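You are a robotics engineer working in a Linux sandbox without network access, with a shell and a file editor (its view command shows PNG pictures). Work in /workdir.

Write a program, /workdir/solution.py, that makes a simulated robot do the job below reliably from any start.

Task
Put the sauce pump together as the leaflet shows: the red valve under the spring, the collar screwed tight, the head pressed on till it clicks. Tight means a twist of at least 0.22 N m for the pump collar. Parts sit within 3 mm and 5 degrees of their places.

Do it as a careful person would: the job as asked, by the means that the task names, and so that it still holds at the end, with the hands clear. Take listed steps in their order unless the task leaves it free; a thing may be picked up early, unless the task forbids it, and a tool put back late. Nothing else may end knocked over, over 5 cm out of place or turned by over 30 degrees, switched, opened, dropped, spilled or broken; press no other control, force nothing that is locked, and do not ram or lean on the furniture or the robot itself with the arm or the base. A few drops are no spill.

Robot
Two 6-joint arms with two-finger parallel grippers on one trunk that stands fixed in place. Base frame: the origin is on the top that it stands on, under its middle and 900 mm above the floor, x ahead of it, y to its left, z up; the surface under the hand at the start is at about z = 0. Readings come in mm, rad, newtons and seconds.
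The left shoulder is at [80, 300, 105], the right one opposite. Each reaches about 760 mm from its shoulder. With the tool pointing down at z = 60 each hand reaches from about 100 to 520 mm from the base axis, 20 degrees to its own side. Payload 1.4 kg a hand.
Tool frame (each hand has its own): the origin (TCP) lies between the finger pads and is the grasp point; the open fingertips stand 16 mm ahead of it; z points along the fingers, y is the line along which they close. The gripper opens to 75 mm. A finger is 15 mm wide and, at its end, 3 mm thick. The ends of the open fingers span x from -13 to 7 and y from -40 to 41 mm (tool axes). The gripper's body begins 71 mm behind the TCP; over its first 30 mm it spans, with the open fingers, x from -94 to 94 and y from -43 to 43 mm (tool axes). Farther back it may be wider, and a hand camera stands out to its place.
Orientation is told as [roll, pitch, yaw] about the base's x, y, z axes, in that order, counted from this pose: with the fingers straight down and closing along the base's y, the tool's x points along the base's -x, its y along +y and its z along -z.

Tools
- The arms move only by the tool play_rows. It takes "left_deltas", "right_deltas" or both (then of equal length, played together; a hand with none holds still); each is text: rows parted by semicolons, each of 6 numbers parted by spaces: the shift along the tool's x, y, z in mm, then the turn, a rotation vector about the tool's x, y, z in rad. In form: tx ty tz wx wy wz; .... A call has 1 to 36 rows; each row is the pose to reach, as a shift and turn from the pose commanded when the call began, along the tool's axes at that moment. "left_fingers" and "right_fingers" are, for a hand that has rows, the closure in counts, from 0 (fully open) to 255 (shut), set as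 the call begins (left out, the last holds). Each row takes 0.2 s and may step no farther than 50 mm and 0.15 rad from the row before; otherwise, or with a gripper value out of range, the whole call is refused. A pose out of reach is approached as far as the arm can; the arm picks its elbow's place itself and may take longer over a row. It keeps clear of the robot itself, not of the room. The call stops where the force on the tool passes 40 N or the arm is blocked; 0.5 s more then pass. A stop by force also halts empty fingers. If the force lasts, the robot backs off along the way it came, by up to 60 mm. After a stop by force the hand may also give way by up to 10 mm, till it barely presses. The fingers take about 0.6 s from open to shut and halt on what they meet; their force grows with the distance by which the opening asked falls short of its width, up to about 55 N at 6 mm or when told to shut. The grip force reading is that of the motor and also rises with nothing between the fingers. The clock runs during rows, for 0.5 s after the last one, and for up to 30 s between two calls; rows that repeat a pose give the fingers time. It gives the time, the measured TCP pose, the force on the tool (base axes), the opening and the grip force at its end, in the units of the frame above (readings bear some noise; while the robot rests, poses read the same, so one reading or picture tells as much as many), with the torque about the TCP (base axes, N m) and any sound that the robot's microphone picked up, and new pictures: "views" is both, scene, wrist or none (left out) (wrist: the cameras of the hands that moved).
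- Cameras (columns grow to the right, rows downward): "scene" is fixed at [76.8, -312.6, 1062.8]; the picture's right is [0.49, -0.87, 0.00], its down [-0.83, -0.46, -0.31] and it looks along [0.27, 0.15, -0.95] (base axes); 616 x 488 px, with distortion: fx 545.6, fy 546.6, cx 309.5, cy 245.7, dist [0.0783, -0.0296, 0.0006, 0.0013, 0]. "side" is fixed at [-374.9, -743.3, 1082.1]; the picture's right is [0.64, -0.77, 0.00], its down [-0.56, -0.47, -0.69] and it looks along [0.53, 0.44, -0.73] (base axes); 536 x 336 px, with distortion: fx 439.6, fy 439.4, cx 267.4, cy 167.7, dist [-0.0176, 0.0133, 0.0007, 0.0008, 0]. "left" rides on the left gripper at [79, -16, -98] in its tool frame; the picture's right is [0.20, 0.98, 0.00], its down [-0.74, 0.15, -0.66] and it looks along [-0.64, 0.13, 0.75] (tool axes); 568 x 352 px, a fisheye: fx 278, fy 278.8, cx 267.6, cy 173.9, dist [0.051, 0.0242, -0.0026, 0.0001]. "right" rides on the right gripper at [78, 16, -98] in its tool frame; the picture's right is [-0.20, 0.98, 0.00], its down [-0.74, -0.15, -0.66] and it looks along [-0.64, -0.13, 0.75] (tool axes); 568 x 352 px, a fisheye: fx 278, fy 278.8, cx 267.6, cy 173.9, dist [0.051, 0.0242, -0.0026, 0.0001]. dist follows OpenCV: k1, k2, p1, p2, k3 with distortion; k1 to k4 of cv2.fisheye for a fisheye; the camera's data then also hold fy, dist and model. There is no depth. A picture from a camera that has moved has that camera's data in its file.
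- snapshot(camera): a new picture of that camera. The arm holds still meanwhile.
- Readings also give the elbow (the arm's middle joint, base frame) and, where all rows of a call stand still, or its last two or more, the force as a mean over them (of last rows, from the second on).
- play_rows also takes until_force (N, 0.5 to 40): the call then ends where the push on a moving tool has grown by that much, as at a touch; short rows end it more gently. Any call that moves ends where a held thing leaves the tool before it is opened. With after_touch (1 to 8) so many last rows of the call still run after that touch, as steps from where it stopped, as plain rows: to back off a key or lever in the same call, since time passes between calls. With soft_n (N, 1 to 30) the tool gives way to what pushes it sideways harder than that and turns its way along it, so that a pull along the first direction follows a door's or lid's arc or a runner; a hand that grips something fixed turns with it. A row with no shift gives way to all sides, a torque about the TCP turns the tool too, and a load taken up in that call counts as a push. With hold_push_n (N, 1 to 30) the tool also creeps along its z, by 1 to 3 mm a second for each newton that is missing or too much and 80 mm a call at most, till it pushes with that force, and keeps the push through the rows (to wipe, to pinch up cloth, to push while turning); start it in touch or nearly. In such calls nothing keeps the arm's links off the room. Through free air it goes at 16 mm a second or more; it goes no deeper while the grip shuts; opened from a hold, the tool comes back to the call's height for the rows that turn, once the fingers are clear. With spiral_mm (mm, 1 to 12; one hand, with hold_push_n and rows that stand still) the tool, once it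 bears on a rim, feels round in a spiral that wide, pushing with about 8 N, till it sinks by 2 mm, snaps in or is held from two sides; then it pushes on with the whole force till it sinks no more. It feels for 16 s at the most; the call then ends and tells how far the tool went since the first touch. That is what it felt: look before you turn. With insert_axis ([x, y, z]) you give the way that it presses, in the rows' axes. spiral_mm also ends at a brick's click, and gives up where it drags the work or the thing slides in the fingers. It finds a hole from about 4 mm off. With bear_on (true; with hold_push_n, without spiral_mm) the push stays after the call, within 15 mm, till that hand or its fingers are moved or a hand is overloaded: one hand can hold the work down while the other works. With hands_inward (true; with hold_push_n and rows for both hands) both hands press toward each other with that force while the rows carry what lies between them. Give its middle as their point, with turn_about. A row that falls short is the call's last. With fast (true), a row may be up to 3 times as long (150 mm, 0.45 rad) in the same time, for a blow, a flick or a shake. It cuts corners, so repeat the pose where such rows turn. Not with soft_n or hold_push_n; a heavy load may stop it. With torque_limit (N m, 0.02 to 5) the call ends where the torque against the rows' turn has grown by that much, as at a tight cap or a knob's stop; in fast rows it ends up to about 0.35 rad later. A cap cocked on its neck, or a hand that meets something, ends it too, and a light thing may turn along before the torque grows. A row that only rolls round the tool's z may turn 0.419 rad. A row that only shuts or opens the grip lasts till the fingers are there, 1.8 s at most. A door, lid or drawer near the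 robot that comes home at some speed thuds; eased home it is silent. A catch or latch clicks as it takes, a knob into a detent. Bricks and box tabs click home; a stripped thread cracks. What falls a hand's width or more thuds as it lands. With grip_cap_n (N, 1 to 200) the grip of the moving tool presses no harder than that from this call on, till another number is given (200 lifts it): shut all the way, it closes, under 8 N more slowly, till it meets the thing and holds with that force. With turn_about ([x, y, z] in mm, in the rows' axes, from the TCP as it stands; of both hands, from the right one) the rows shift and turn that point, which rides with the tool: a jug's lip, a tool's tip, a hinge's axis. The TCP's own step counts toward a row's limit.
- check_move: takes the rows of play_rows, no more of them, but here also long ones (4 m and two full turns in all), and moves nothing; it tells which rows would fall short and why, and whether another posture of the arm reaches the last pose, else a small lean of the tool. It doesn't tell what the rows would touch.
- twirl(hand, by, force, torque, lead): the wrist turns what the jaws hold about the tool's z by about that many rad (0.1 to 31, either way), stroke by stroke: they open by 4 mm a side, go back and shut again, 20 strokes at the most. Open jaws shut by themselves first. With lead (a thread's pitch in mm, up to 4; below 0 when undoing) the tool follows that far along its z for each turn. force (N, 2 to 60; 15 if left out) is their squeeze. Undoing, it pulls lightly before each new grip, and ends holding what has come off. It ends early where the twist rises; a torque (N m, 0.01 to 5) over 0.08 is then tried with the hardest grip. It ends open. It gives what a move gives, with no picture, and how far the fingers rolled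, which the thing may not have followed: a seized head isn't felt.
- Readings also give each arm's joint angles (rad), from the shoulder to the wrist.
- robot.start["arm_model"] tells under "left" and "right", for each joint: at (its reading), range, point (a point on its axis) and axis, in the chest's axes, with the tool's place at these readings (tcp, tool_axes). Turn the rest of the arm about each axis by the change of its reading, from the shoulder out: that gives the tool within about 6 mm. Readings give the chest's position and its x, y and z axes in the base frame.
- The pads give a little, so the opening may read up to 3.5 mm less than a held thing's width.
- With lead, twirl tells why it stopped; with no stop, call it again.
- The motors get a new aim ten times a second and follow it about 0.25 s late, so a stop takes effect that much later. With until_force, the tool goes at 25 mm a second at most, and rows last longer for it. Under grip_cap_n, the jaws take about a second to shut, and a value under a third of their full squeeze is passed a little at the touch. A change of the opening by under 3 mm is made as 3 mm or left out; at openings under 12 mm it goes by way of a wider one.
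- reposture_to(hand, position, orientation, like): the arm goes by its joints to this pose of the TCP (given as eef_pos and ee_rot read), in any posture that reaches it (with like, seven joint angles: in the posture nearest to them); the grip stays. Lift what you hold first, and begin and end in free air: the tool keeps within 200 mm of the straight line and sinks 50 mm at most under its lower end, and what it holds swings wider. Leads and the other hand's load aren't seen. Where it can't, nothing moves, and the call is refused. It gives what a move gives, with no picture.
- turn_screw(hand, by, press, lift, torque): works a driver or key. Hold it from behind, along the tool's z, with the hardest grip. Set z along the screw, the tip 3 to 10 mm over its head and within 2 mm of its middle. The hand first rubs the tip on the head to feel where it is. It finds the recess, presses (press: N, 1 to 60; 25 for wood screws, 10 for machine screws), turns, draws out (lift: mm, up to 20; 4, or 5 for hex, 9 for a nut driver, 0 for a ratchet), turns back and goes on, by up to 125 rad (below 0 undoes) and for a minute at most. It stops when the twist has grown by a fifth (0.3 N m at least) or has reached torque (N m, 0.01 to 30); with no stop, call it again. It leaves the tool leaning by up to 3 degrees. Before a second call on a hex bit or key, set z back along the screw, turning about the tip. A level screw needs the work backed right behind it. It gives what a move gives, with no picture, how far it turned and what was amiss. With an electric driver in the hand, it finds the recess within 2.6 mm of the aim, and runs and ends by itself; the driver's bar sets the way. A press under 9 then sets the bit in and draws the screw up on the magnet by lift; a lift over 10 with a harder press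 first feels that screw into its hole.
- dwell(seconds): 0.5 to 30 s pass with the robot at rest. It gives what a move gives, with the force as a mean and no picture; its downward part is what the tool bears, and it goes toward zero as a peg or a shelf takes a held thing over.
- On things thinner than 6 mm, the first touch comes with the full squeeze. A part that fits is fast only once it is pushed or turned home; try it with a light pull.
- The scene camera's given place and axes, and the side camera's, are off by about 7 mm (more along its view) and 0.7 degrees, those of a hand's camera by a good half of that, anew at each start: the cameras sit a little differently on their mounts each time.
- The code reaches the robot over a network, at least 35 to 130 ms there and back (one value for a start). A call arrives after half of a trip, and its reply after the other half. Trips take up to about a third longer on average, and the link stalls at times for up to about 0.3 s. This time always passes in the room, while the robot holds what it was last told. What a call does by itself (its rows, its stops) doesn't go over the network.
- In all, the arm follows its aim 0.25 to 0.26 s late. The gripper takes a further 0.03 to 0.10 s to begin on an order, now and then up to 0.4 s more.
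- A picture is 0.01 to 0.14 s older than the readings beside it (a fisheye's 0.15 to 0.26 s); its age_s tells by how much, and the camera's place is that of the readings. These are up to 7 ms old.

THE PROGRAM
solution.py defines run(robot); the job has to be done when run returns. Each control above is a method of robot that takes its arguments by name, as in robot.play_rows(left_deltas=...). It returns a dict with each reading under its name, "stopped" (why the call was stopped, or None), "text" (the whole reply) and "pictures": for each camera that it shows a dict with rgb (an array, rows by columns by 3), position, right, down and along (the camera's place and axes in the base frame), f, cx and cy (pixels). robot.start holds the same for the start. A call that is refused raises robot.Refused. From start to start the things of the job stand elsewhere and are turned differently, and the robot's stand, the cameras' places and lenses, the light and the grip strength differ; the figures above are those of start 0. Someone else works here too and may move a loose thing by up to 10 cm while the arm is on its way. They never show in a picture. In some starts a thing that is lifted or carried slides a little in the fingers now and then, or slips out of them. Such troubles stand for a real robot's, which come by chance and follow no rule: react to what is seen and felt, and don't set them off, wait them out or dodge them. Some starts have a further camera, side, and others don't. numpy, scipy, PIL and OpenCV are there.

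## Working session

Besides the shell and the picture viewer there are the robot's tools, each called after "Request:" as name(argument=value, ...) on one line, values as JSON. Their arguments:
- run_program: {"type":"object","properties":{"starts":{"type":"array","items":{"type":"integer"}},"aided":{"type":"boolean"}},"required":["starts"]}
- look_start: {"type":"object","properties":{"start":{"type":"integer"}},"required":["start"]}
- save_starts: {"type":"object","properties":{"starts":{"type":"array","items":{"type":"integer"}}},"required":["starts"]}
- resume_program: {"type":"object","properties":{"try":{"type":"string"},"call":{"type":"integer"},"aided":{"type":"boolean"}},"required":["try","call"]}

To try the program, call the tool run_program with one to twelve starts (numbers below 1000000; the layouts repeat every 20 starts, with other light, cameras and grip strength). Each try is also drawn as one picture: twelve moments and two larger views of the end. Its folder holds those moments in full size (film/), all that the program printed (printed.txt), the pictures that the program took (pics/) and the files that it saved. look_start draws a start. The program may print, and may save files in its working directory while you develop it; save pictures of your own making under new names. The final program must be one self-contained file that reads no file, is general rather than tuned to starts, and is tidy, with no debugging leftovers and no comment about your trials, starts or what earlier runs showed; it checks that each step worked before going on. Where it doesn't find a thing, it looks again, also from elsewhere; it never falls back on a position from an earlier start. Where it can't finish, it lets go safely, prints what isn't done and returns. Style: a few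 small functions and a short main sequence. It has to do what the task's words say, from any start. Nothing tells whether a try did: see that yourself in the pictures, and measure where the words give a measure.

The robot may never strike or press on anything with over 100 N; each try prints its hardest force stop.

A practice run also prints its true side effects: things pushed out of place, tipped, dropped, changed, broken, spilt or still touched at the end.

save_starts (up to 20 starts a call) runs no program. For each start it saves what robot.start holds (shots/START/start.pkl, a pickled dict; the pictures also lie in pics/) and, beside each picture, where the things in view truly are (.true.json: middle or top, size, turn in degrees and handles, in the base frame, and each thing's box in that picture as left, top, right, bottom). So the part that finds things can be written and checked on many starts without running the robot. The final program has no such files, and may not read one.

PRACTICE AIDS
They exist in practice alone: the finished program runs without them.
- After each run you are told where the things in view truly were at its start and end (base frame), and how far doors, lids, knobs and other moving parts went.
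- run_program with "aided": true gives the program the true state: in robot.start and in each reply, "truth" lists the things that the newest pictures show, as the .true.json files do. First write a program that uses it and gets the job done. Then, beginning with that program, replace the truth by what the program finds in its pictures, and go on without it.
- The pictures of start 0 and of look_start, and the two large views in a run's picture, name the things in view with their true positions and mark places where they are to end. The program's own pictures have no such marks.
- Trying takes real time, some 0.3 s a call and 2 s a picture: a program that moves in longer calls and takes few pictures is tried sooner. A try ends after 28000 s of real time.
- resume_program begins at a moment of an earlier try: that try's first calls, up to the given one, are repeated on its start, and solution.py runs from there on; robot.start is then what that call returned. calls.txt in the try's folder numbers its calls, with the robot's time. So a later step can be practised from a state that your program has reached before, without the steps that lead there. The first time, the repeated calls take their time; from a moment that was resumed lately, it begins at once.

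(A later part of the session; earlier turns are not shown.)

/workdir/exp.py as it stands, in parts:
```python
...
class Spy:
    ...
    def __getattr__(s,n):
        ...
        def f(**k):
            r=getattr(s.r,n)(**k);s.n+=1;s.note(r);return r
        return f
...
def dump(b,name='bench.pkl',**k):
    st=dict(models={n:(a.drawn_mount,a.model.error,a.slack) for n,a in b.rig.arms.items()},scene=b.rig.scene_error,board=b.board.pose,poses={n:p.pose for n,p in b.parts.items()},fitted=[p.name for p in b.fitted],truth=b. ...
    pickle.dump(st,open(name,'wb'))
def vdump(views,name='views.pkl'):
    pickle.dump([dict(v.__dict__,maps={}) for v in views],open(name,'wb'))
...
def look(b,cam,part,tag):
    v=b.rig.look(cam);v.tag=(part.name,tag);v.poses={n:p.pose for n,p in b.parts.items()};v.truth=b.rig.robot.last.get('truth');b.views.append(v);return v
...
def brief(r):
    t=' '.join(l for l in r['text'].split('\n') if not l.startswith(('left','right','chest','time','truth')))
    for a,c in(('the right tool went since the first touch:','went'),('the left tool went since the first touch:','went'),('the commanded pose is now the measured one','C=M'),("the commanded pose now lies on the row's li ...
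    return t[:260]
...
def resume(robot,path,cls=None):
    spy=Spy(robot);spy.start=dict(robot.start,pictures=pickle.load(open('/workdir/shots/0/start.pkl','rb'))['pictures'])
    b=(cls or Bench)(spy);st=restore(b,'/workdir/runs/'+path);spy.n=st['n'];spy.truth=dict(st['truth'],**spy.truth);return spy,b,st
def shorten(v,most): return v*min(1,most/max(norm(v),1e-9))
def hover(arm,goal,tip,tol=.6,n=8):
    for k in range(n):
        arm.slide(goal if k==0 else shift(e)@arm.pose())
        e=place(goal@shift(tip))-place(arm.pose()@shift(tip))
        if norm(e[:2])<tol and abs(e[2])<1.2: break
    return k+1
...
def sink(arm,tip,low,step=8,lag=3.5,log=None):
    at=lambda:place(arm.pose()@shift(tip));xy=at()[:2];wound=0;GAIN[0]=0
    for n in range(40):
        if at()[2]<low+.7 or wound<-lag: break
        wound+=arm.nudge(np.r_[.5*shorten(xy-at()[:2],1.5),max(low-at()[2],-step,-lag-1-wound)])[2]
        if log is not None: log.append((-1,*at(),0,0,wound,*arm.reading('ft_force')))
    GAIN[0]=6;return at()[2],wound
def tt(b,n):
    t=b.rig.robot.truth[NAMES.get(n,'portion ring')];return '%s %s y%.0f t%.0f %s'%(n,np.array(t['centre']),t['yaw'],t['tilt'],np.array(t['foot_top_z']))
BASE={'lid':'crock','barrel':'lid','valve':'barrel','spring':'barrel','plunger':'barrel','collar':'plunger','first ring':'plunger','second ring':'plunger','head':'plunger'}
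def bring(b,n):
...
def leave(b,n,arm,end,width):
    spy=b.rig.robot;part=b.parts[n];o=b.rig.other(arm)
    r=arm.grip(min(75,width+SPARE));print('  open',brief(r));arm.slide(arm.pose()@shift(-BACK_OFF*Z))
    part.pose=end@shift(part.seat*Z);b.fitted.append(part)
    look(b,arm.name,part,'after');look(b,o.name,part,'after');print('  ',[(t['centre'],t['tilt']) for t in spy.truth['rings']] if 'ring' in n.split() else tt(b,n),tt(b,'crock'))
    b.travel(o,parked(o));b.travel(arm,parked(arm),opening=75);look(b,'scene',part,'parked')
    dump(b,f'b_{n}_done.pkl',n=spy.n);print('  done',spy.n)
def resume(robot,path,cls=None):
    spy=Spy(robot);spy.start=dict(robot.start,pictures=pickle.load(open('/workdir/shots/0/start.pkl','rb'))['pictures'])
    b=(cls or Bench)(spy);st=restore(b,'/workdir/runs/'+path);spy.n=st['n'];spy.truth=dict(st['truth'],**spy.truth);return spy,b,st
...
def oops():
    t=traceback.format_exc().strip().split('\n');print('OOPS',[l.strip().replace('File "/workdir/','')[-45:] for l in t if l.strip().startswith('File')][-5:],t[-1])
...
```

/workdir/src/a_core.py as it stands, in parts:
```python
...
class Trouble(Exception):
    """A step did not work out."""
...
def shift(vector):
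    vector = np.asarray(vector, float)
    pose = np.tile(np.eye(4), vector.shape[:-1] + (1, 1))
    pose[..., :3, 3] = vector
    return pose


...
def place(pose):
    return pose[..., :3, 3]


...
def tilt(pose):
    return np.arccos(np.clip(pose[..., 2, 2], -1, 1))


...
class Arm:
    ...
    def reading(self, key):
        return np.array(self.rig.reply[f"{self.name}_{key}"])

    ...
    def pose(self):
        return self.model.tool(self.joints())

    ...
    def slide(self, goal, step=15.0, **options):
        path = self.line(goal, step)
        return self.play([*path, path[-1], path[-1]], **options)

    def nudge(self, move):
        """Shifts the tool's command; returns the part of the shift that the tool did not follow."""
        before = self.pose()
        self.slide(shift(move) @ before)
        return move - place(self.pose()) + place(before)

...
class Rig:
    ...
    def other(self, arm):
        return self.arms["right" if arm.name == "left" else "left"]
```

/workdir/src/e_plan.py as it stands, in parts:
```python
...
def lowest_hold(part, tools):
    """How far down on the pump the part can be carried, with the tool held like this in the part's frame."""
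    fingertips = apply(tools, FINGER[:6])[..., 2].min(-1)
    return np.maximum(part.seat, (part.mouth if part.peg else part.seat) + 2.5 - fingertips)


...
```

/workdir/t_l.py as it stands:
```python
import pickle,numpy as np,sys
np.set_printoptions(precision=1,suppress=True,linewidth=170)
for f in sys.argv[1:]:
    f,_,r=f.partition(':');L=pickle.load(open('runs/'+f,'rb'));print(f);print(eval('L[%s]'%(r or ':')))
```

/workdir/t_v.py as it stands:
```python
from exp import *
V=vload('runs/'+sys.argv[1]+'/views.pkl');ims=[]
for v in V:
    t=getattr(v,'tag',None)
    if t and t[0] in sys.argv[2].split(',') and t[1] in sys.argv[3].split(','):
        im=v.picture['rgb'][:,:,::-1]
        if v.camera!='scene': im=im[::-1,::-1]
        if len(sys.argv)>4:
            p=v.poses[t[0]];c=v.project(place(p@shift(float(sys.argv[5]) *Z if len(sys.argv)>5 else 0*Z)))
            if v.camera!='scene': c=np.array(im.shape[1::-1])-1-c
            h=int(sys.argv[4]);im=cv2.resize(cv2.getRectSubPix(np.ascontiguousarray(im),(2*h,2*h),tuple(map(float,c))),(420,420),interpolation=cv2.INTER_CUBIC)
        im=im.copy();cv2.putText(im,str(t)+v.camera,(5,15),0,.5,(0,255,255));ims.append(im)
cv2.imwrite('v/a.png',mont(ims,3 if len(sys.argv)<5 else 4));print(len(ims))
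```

View /workdir/v/a.png

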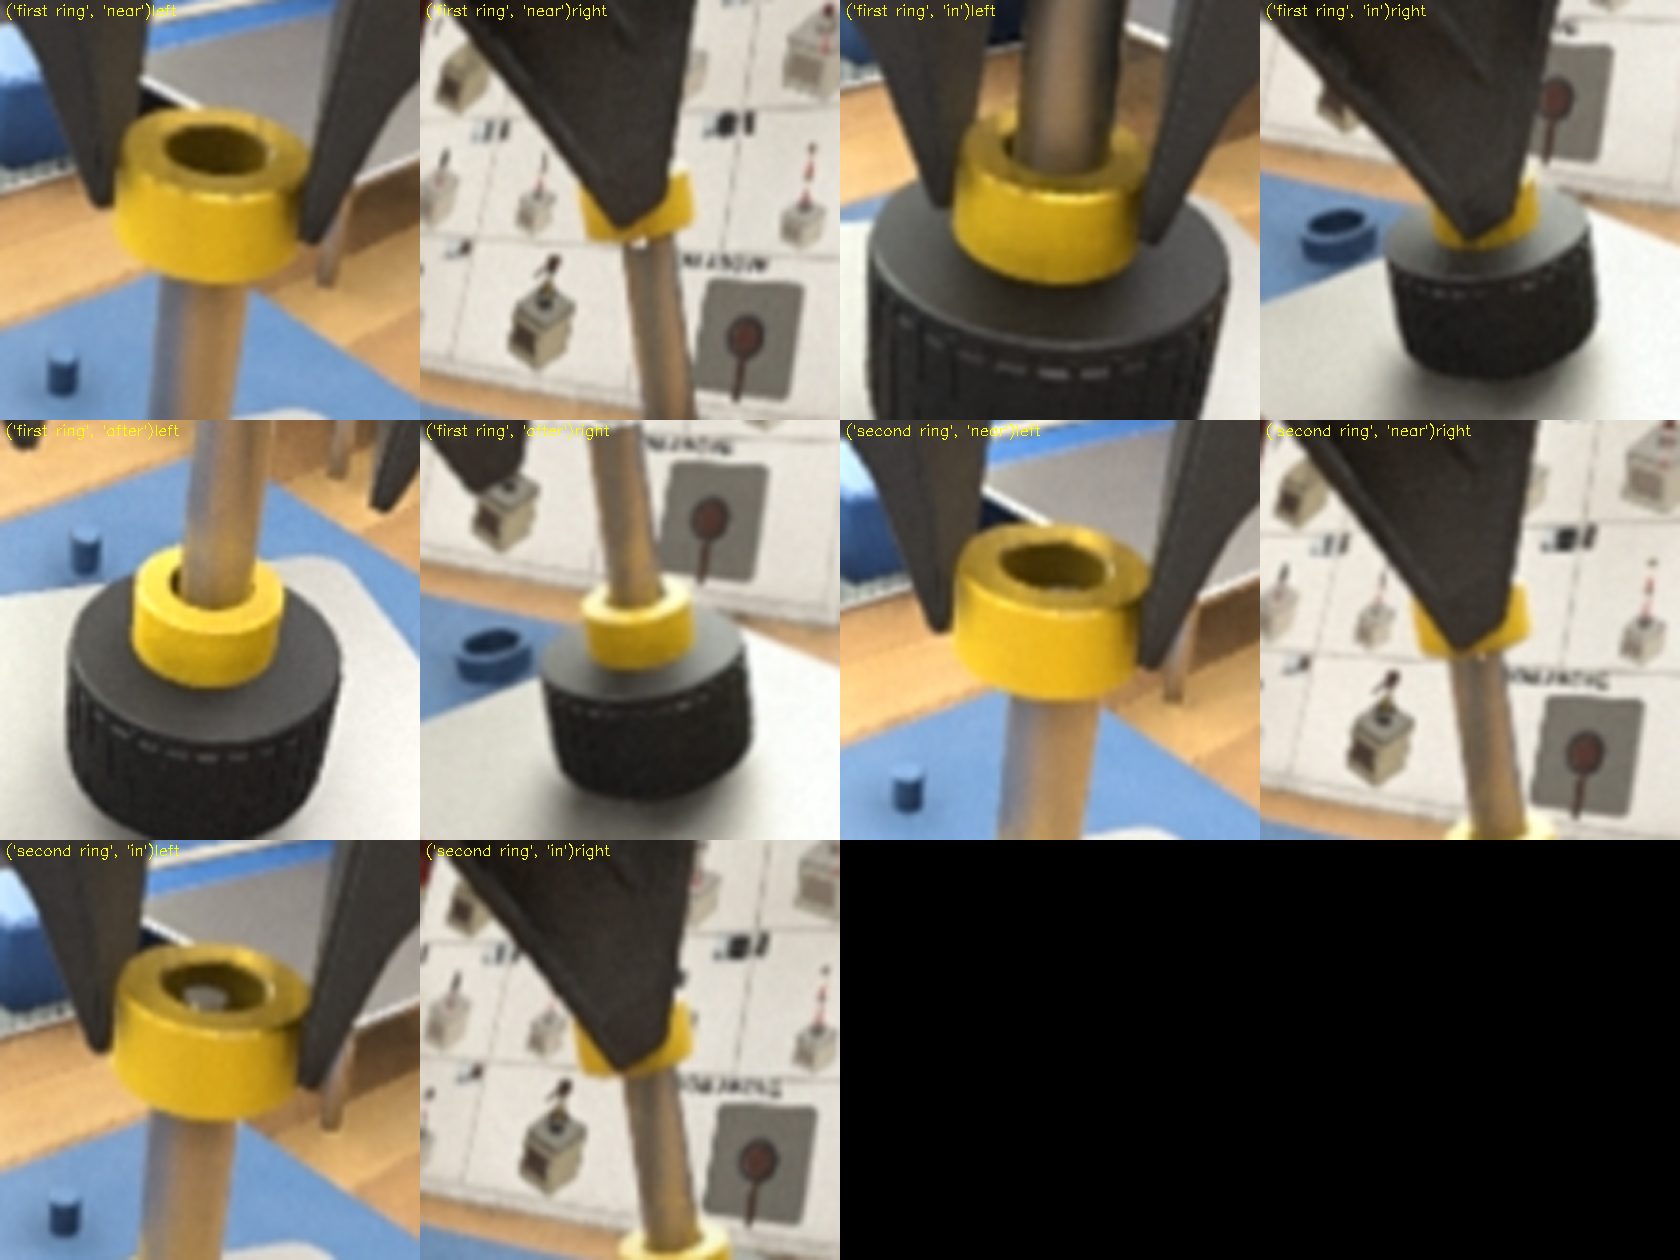

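```bash
cd /workdir; cat >> exp.py <<'E'
GIVE=.22
def tap(arm,tip,aim,mouth,depth,push,log=None):
    at=lambda:place(arm.pose()@shift(tip))
    GAIN[0]=0;lag=0
    try:
        for n in range(25):
            side=.7*shorten(aim-at()[:2],2)*(lag<1.2 or n<3)
            short=-arm.nudge(np.r_[side,-1.5])[2];lag=max(0,lag+short) if short>.5 else 0
            F=arm.reading('ft_force')[2]
            if log is not None: log.append((n,*at(),0,0,lag,*arm.reading('ft_force')))
            if at()[2]+GIVE*max(F,0)<mouth-depth: return True
            if (lag>push/3 or F>push+3) and n>2: return False
    finally: GAIN[0]=6
PUSH={'lid':7,'barrel':14,'valve':16,'spring':22,'plunger':30,'collar':7,'first ring':7,'second ring':7,'head':28}
def put(b,n,arm,grip,end,width,depth=3.5):
    spy=b.rig.robot;part=b.parts[n];o=b.rig.other(arm);tip=place(grip);z0=place(end)[2];log=[]
    for k in range(14):
        off=np.sqrt(k)*.7*np.array([np.cos(2.4*k),np.sin(2.4*k),0]);aim=place(end)+off
        hover(arm,shift(off)@end@shift((part.mouth+5)*Z)@inv(grip),tip,1.,4)
        if k==0: part.pose=arm.pose()@grip;look(b,arm.name,part,'near');look(b,o.name,part,'near')
        ok=tap(arm,tip,aim[:2],z0+part.mouth,depth,PUSH[n],log);print('  tap',k,ok,place(arm.pose()@grip)-place(end),arm.reading('ft_force')[2],brief(b.rig.reply))
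        if ok: break
        arm.slide(shift(7*Z)@arm.pose())
    low=lowest_hold(part,inv(grip))
    if ok: z,w=sink(arm,tip,z0+low-9*(low==part.seat),lag=PUSH[n]/3,log=log);print('  sink low %.1f z %.1f w %.1f'%(low,z-z0,w),arm.reading('ft_force'),brief(b.rig.reply))
    pickle.dump(np.array(log)-[0,*place(end),0,0,0,0,0,0],open(f'log_{n}.pkl','wb'))
    part.pose=arm.pose()@grip;look(b,arm.name,part,'in');look(b,o.name,part,'in');dump(b,f'b_{n}_in.pkl',n=spy.n,grip=grip,end=end,arm=arm.name,width=width)
    if not ok: raise Trouble('not in')
E
sed -i "s/s.n+=1;s.note(r);return r/s.n+=1;s.note(r);'heard' in r['text'] and print('   HEARD',s.n,r['text'][r['text'].index('heard'):][:40]);return r/" exp.py
cat > solution.py <<'E'
import sys;sys.path.insert(0,'/workdir')
from exp import *
def run(robot):
    spy,b,st=resume(robot,'022_start19/b_second ring.pkl')
    try:
        arm=b.rig.arms[st['arm']];n='second ring';put(b,n,arm,st['grip'],st['end'],24);leave(b,n,arm,st['end'],24)
        n='head';arm,grip,end,width=bring(b,n);put(b,n,arm,grip,end,width);leave(b,n,arm,end,width);print(tt(b,'plunger'))
    except Exception: oops()
    finally: vdump(b.views)
E
```

```text
(no output)
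```

Request:
resume_program(try="022_start19", call=654, aided=true)

```text
start 19: the program ran to its end; ended at 1298 s after 136 calls; force stops 0; side effects: none; picture: runs/023_start19/film.png
truly, at the start (base frame, mm): sauce crock middle [261.0, 34.0, 62.0], turned 159.0 degrees; crock lid middle [227.0, 350.0, 25.0], turned 97.0 degrees; pump barrel middle [408.0, -53.0, 60.0], turned 53.0 degrees; foot valve middle [346.0, 413.0, 20.0], turned 134.0 degrees; return spring middle [472.0, -138.0, 35.0], turned 82.0 degrees; pump plunger middle [426.0, 1.0, 60.0], turned -91.0 degrees; portion ring middle [449.0, 122.0, 18.0], turned -78.0 degrees; portion ring middle [461.0, 50.0, 18.0], turned 28.0 degrees; pump collar middle [329.0, 236.0, 25.0], turned 94.0 degrees; pump head middle [287.0, -92.0, 24.0], turned 74.0 degrees; sample pouch middle [320.0, -380.0, 6.0]; pump drying board middle [353.0, 127.0, 14.0], turned -91.0 degrees; roasted bean jar middle [410.0, 500.0, 50.0], turned -90.0 degrees; sauce pump leaflet middle [637.0, 325.0, 133.0], turned -91.0 degrees; sealer jaw middle [640.0, -301.0, 160.0], turned to -24.0 degrees (shut -24.0, open 0.0); sample pouch middle [320.0, -495.0, 6.0]
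truly, at the end (base frame, mm): sauce crock middle [264.0, 32.0, 62.0], turned 159.0 degrees; crock lid middle [264.0, 32.0, 119.0], turned -22.0 degrees; pump plunger middle [264.0, 32.0, 161.0], turned -81.0 degrees; portion ring middle [264.0, 31.0, 152.0], turned -110.0 degrees; portion ring middle [264.0, 31.0, 164.0], turned 62.0 degrees; pump collar middle [264.0, 32.0, 133.0], turned 62.0 degrees; pump head middle [272.0, 52.0, 217.0], turned 159.0 degrees; probe thermometer middle [249.0, 593.0, 9.0], turned -100.0 degrees; sample pouch middle [320.0, -495.0, 6.0]; cup of grounds middle [370.0, 630.0, 33.0], turned -90.0 degrees; teal t-shirt middle [98.0, 884.0, 32.0], its own corners (two of the hem, then the upper outer ends) [[19.0, 879.0, 1.0], [91.0, 889.0, 1.0], [148.0, 786.0, 1.0], [43.0, 961.0, 1.0]], the middle of its top edge [182.0, 862.0, 5.0], 20% lying open; bench brush middle [250.0, 820.0, 7.0], turned -82.0 degrees; sample pouch middle [320.0, -380.0, 6.0]; roasted bean jar middle [410.0, 500.0, 50.0], turned -90.0 degrees
truly, parts that move: sealer jaw turns from -24 (shut) to 0 (open) degrees: -24 at the start, -24 to -24 on the way, -24 at the end; print key slides from 0 (shut) to 3 (open) mm: -0 at the start, -0 to -0 on the way, -0 at the end; label printer cover turns from 0 (shut) to 95 (open) degrees: -0 at the start, -0 to -0 on the way, -0 at the end
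  tap 0 False [ -0.99   1.86 187.62] 7.0 
  tap 1 False [  0.16   0.07 187.04] 8.6 
  tap 2 False [ -1.33   0.26 186.95] 12.3 
  tap 3 False [  0.65   0.9  187.47] 7.3 
  tap 4 False [ -1.83   0.59 187.21] 7.1 
  tap 5 False [  1.6   -0.82 188.  ] 4.3 
  tap 6 False [ -0.02   1.38 187.68] 6.8 
  tap 7 True [ -0.74  -1.96 181.99] 1.1 
  sink low 146.0 z 145.3 w -2.4 [-0.9  1.3  9.4] 
  open 
   [([265.0, 31.0, 152.0], 0), ([265.0, 30.0, 164.0], 0)] crock [264.  31.  62.] y159 t0 [ 12. 112.]
  done 742
head right score 15.0 lean 45 h 14 cpu 0.3
  grip 0.3 #749 [256.84 -84.66  30.79] F [-2.6 -2.3  1.9] T [ 0.02 -0.02 -0.02] op 32.8 | 
  above [272.0, 59.0, 229.0] 1 truth-model [-2.26  2.54 -0.81] plunger [264.  31. 161.] y-81 t1 [114. 209.]
  dumped 759
  tap 0 True [  1.76   4.13 191.37] 8.7 
   HEARD 780 heard: snap
  sink low 187.0 z 183.5 w -10.3 [-2.4 -6.5 15.8] 
  open 
   head [272.  52. 217.] y159 t9 [198. 236.] crock [264.  32.  62.] y159 t0 [ 12. 112.]
  done 790
plunger [264.  32. 161.] y-81 t0 [114. 209.]
```

```bash
cd /workdir; python t_l.py "023_start19/log_head.pkl"; python t_v.py 023_start19 "head" hover,gripped,above,near,in,after,parked 80 10
```

```text
023_start19/log_head.pkl
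[[  0.    0.2  -0.1 200.3   0.    0.    0.    1.3   0.8   1. ]
 [  1.    0.   -0.1 198.8   0.    0.    0.    1.2   2.    0.5]
 [  2.   -0.8   0.6 197.4   0.    0.    0.    1.9   1.3   0.5]
 [  3.   -0.5   0.2 196.1   0.    0.    0.    0.7   0.4   0.3]
 [  4.   -0.    0.3 195.3   0.    0.    0.7   1.5   0.3   3.3]
 [  5.    0.2   0.6 194.8   0.    0.    1.7   1.6   0.    2.6]
 [  6.    0.8   1.1 194.4   0.    0.    2.7  -0.2   0.    4.2]
 [  7.    1.6   2.1 194.    0.    0.    3.8   0.9  -0.1   4.4]
 [  8.    1.6   2.7 193.5   0.    0.    4.7  -0.1  -0.5   5.4]
 [  9.    2.3   3.  193.4   0.    0.    6.1  -0.9  -1.6   6.8]
 [ 10.    2.    3.4 192.3   0.    0.    0.   -0.3  -1.2   6.9]
 [ 11.    2.    3.4 192.1   0.    0.    1.2  -0.5  -1.9   7.1]
 [ 12.    2.    3.6 191.7   0.    0.    2.3   0.4  -2.6   8.2]
 [ 13.    1.8   4.1 191.4   0.    0.    3.4  -1.2  -2.4   8.7]
 [ -1.    1.3   5.9 188.6   0.    0.   -5.1  -2.2  -6.3  13.6]
 [ -1.    1.6   6.2 185.9   0.    0.   -7.5  -2.1  -6.7  14.3]
 [ -1.    2.2   6.9 183.5   0.    0.   -7.9  -2.7  -5.1  13.4]
 [ -1.    2.4   7.  183.5   0.    0.  -10.3  -2.4  -6.5  15.8]]
11
```

View /workdir/v/a.png

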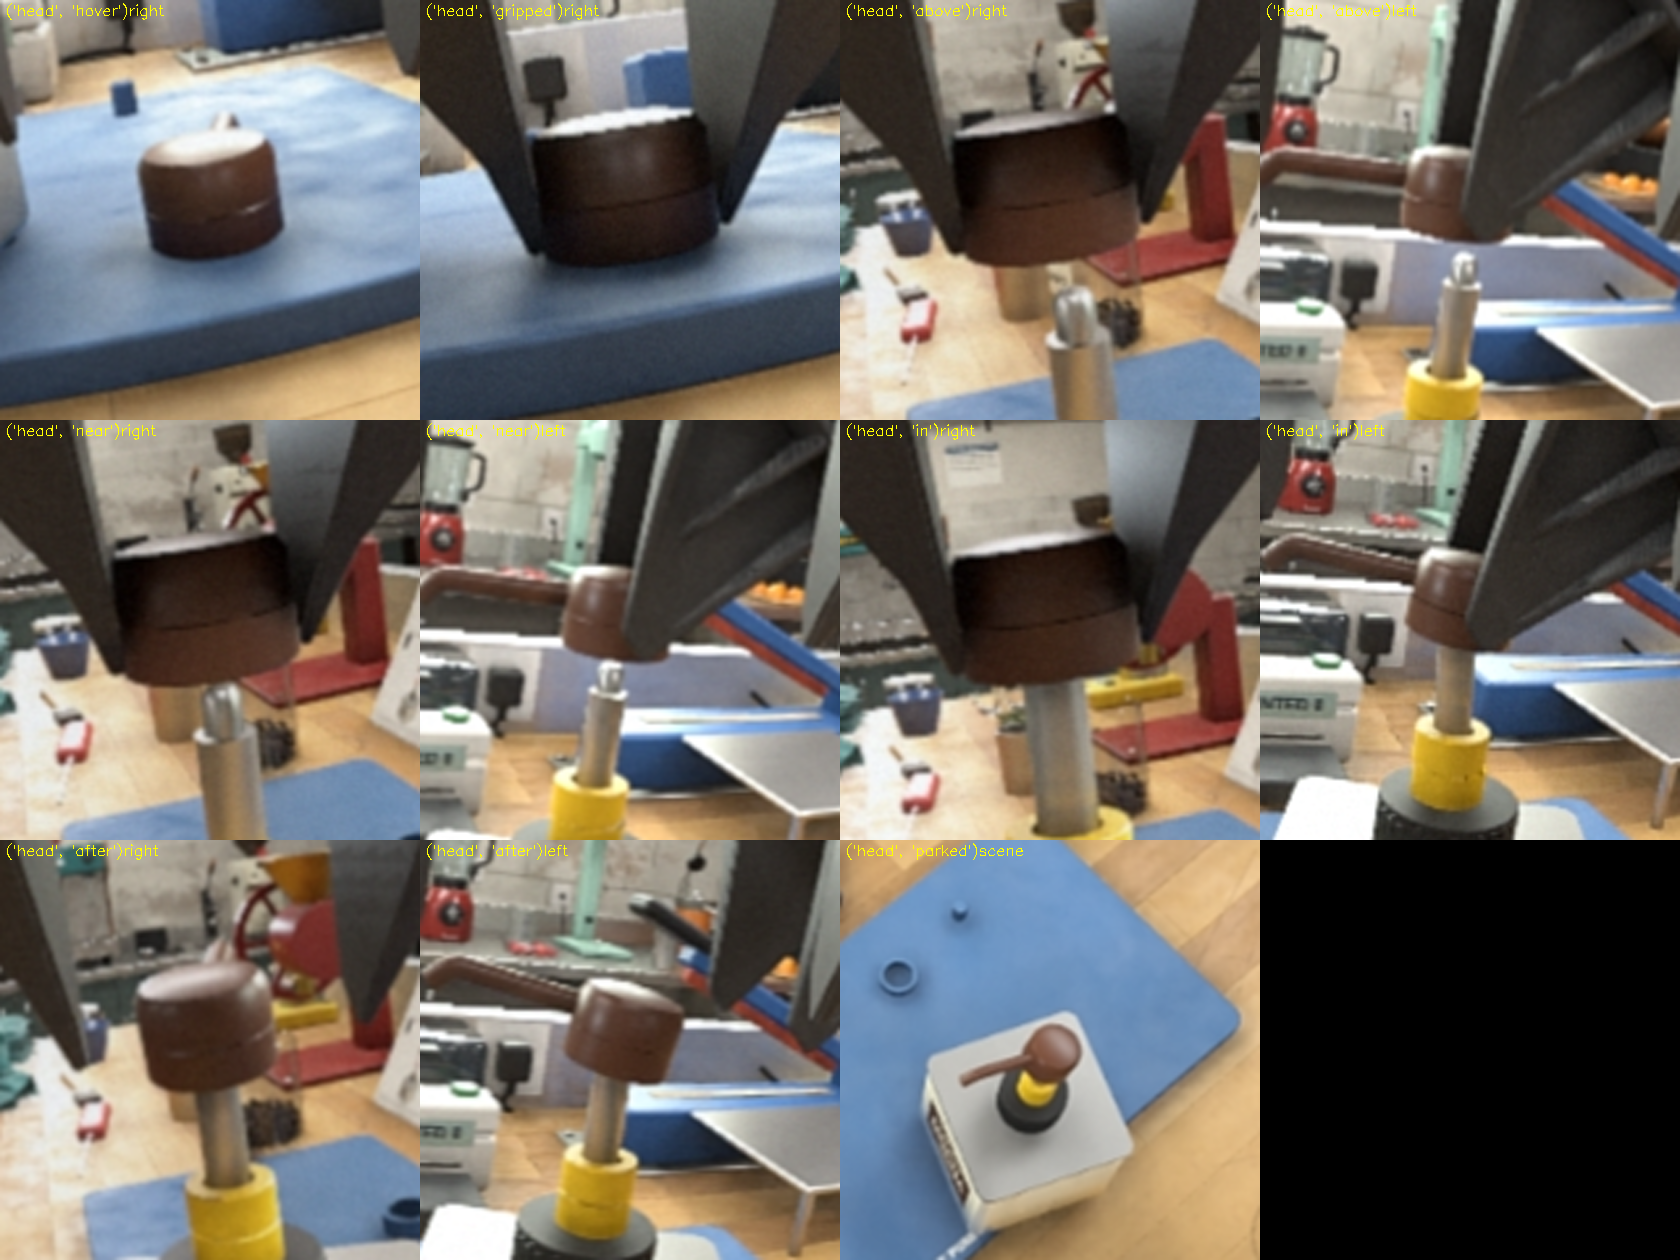

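```bash
cd /workdir; cat > solution.py <<'E'
import sys;sys.path.insert(0,'/workdir')
from exp import *
def run(robot):
    spy,b,st=resume(robot,'023_start19/b_head.pkl')
    try:
        arm=b.rig.arms[st['arm']];o=b.rig.other(arm);grip,end=st['grip'],st['end'];tip=place(grip);part=b.parts['head']
        at=lambda:place(arm.pose()@grip)-place(end)
        hover(arm,end@shift(202*Z)@inv(grip),tip,.7,6);GAIN[0]=0
        for n in range(24):
            arm.nudge(np.r_[-.9*shorten(at()[:2],2),-1.5]);F=arm.reading('ft_force')
            if n>2:
                b.rig.look(o.name);print(n,at(),F,'tool tilt %.1f'%(tilt(arm.pose()@grip)/DEG),tt(b,'head'))
            if F[2]>30: break
        GAIN[0]=6;arm.slide(shift(6*Z)@arm.pose());print(at(),arm.reading('ft_force'))
        leave(b,'head',arm,end,34)
    except Exception: oops()
    finally: vdump(b.views)
E
```

```text
(no output)
```

Request:
resume_program(try="023_start19", call=759, aided=true)

```text
start 19: the program ran to its end; ended at 1308 s after 54 calls; force stops 0; side effects: none; picture: runs/024_start19/film.png
truly, at the start (base frame, mm): sauce crock middle [261.0, 34.0, 62.0], turned 159.0 degrees; crock lid middle [227.0, 350.0, 25.0], turned 97.0 degrees; pump barrel middle [408.0, -53.0, 60.0], turned 53.0 degrees; foot valve middle [346.0, 413.0, 20.0], turned 134.0 degrees; return spring middle [472.0, -138.0, 35.0], turned 82.0 degrees; pump plunger middle [426.0, 1.0, 60.0], turned -91.0 degrees; portion ring middle [449.0, 122.0, 18.0], turned -78.0 degrees; portion ring middle [461.0, 50.0, 18.0], turned 28.0 degrees; pump collar middle [329.0, 236.0, 25.0], turned 94.0 degrees; pump head middle [287.0, -92.0, 24.0], turned 74.0 degrees; sample pouch middle [320.0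, -380.0, 6.0]; pump drying board middle [353.0, 127.0, 14.0], turned -91.0 degrees; roasted bean jar middle [410.0, 500.0, 50.0], turned -90.0 degrees; sauce pump leaflet middle [637.0, 325.0, 133.0], turned -91.0 degrees; sealer jaw middle [640.0, -301.0, 160.0], turned to -24.0 degrees (shut -24.0, open 0.0); sample pouch middle [320.0, -495.0, 6.0]
truly, at the end (base frame, mm): sauce crock middle [264.0, 32.0, 62.0], turned 159.0 degrees; crock lid middle [264.0, 31.0, 119.0], turned -22.0 degrees; pump plunger middle [264.0, 31.0, 161.0], turned -81.0 degrees; portion ring middle [264.0, 31.0, 152.0], turned -108.0 degrees; portion ring middle [264.0, 32.0, 164.0], turned 63.0 degrees; pump collar middle [264.0, 31.0, 133.0], turned 62.0 degrees; pump head middle [270.0, 52.0, 220.0], turned 160.0 degrees; probe thermometer middle [249.0, 593.0, 9.0], turned -100.0 degrees; sample pouch middle [320.0, -495.0, 6.0]; cup of grounds middle [370.0, 630.0, 33.0], turned -90.0 degrees; teal t-shirt middle [98.0, 884.0, 32.0], its own corners (two of the hem, then the upper outer ends) [[19.0, 879.0, 1.0], [91.0, 889.0, 1.0], [148.0, 786.0, 1.0], [43.0, 961.0, 1.0]], the middle of its top edge [182.0, 862.0, 5.0], 20% lying open; bench brush middle [250.0, 820.0, 7.0], turned -82.0 degrees; sample pouch middle [320.0, -380.0, 6.0]; roasted bean jar middle [410.0, 500.0, 50.0], turned -90.0 degrees
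truly, parts that move: sealer jaw turns from -24 (shut) to 0 (open) degrees: -24 at the start, -24 to -24 on the way, -24 at the end; print key slides from 0 (shut) to 3 (open) mm: -0 at the start, -0 to -0 on the way, -0 at the end; label printer cover turns from 0 (shut) to 95 (open) degrees: -0 at the start, -0 to -0 on the way, -0 at the end
3 [  0.06  -0.24 196.79] [0.8 1.5 0.9] tool tilt 0.2 head [272.  54. 221.] y160 t1 [208. 234.]
4 [ -0.02  -0.33 195.69] [1.3 1.1 1.7] tool tilt 0.2 head [272.  54. 220.] y160 t1 [207. 233.]
5 [ -0.07   0.65 195.52] [-0.2  0.   3.2] tool tilt 0.3 head [272.  54. 220.] y160 t1 [207. 233.]
6 [  0.94   0.62 194.81] [0.8 0.6 3.8] tool tilt 0.5 head [273.  55. 220.] y160 t1 [207. 233.]
7 [  0.99   1.38 194.39] [ 1.8 -0.4  4.8] tool tilt 1.1 head [273.  55. 220.] y160 t1 [207. 233.]
8 [  0.59   1.62 194.25] [0.  0.5 4.6] tool tilt 1.5 head [273.  55. 220.] y160 t2 [207. 233.]
9 [  0.85   1.34 193.94] [0.9 0.7 4.4] tool tilt 1.8 head [273.  55. 220.] y160 t2 [206. 234.]
10 [  0.8    1.27 193.67] [0.5 0.  4.7] tool tilt 2.3 head [273.  55. 220.] y160 t2 [206. 234.]
11 [  1.17   1.08 192.62] [1.  0.5 5.2] tool tilt 2.7 head [273.  55. 219.] y160 t3 [205. 234.]
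12 [  0.95   1.21 192.39] [0.3 1.2 5.2] tool tilt 3.0 head [272.  55. 219.] y160 t3 [205. 234.]
13 [  0.79   1.13 192.35] [0.2 1.1 5.3] tool tilt 3.5 head [272.  55. 220.] y160 t4 [205. 234.]
14 [  0.83   1.19 192.12] [0.8 0.1 5.6] tool tilt 4.0 head [272.  54. 220.] y160 t4 [204. 235.]
15 [  0.84   1.18 191.97] [1.5 0.2 6.1] tool tilt 4.3 head [272.  54. 220.] y160 t4 [204. 235.]
16 [  0.79   1.12 191.81] [1.3 0.3 6.7] tool tilt 4.8 head [272.  54. 220.] y160 t5 [204. 236.]
17 [  0.94   1.38 191.42] [1.4 0.4 6.8] tool tilt 5.3 head [272.  54. 220.] y160 t5 [204. 236.]
18 [  0.78   1.31 191.34] [0.4 0.4 8. ] tool tilt 5.8 head [272.  54. 220.] y160 t6 [203. 237.]
19 [  0.88   1.21 191.16] [1.6 1.1 7.7] tool tilt 6.1 head [272.  54. 220.] y160 t6 [203. 237.]
20 [  1.22   0.67 191.1 ] [1.  0.5 8.4] tool tilt 6.4 head [271.  54. 220.] y160 t7 [203. 238.]
21 [  0.74   1.09 190.98] [ 0.8 -0.3  8.2] tool tilt 6.8 head [271.  54. 220.] y160 t7 [203. 238.]
22 [  0.41   0.72 190.52] [1.1 0.5 8.3] tool tilt 7.0 head [271.  53. 220.] y160 t7 [202. 238.]
23 [  0.29   0.2  190.28] [1.1 0.9 8.7] tool tilt 7.4 head [271.  53. 220.] y160 t8 [202. 238.]
[ -0.33  -0.33 190.7 ] [0.2 0.7 5.1]
  open 
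   head [270.  52. 220.] y160 t6 [203. 237.] crock [264.  32.  62.] y159 t0 [ 12. 112.]
  done 813
```

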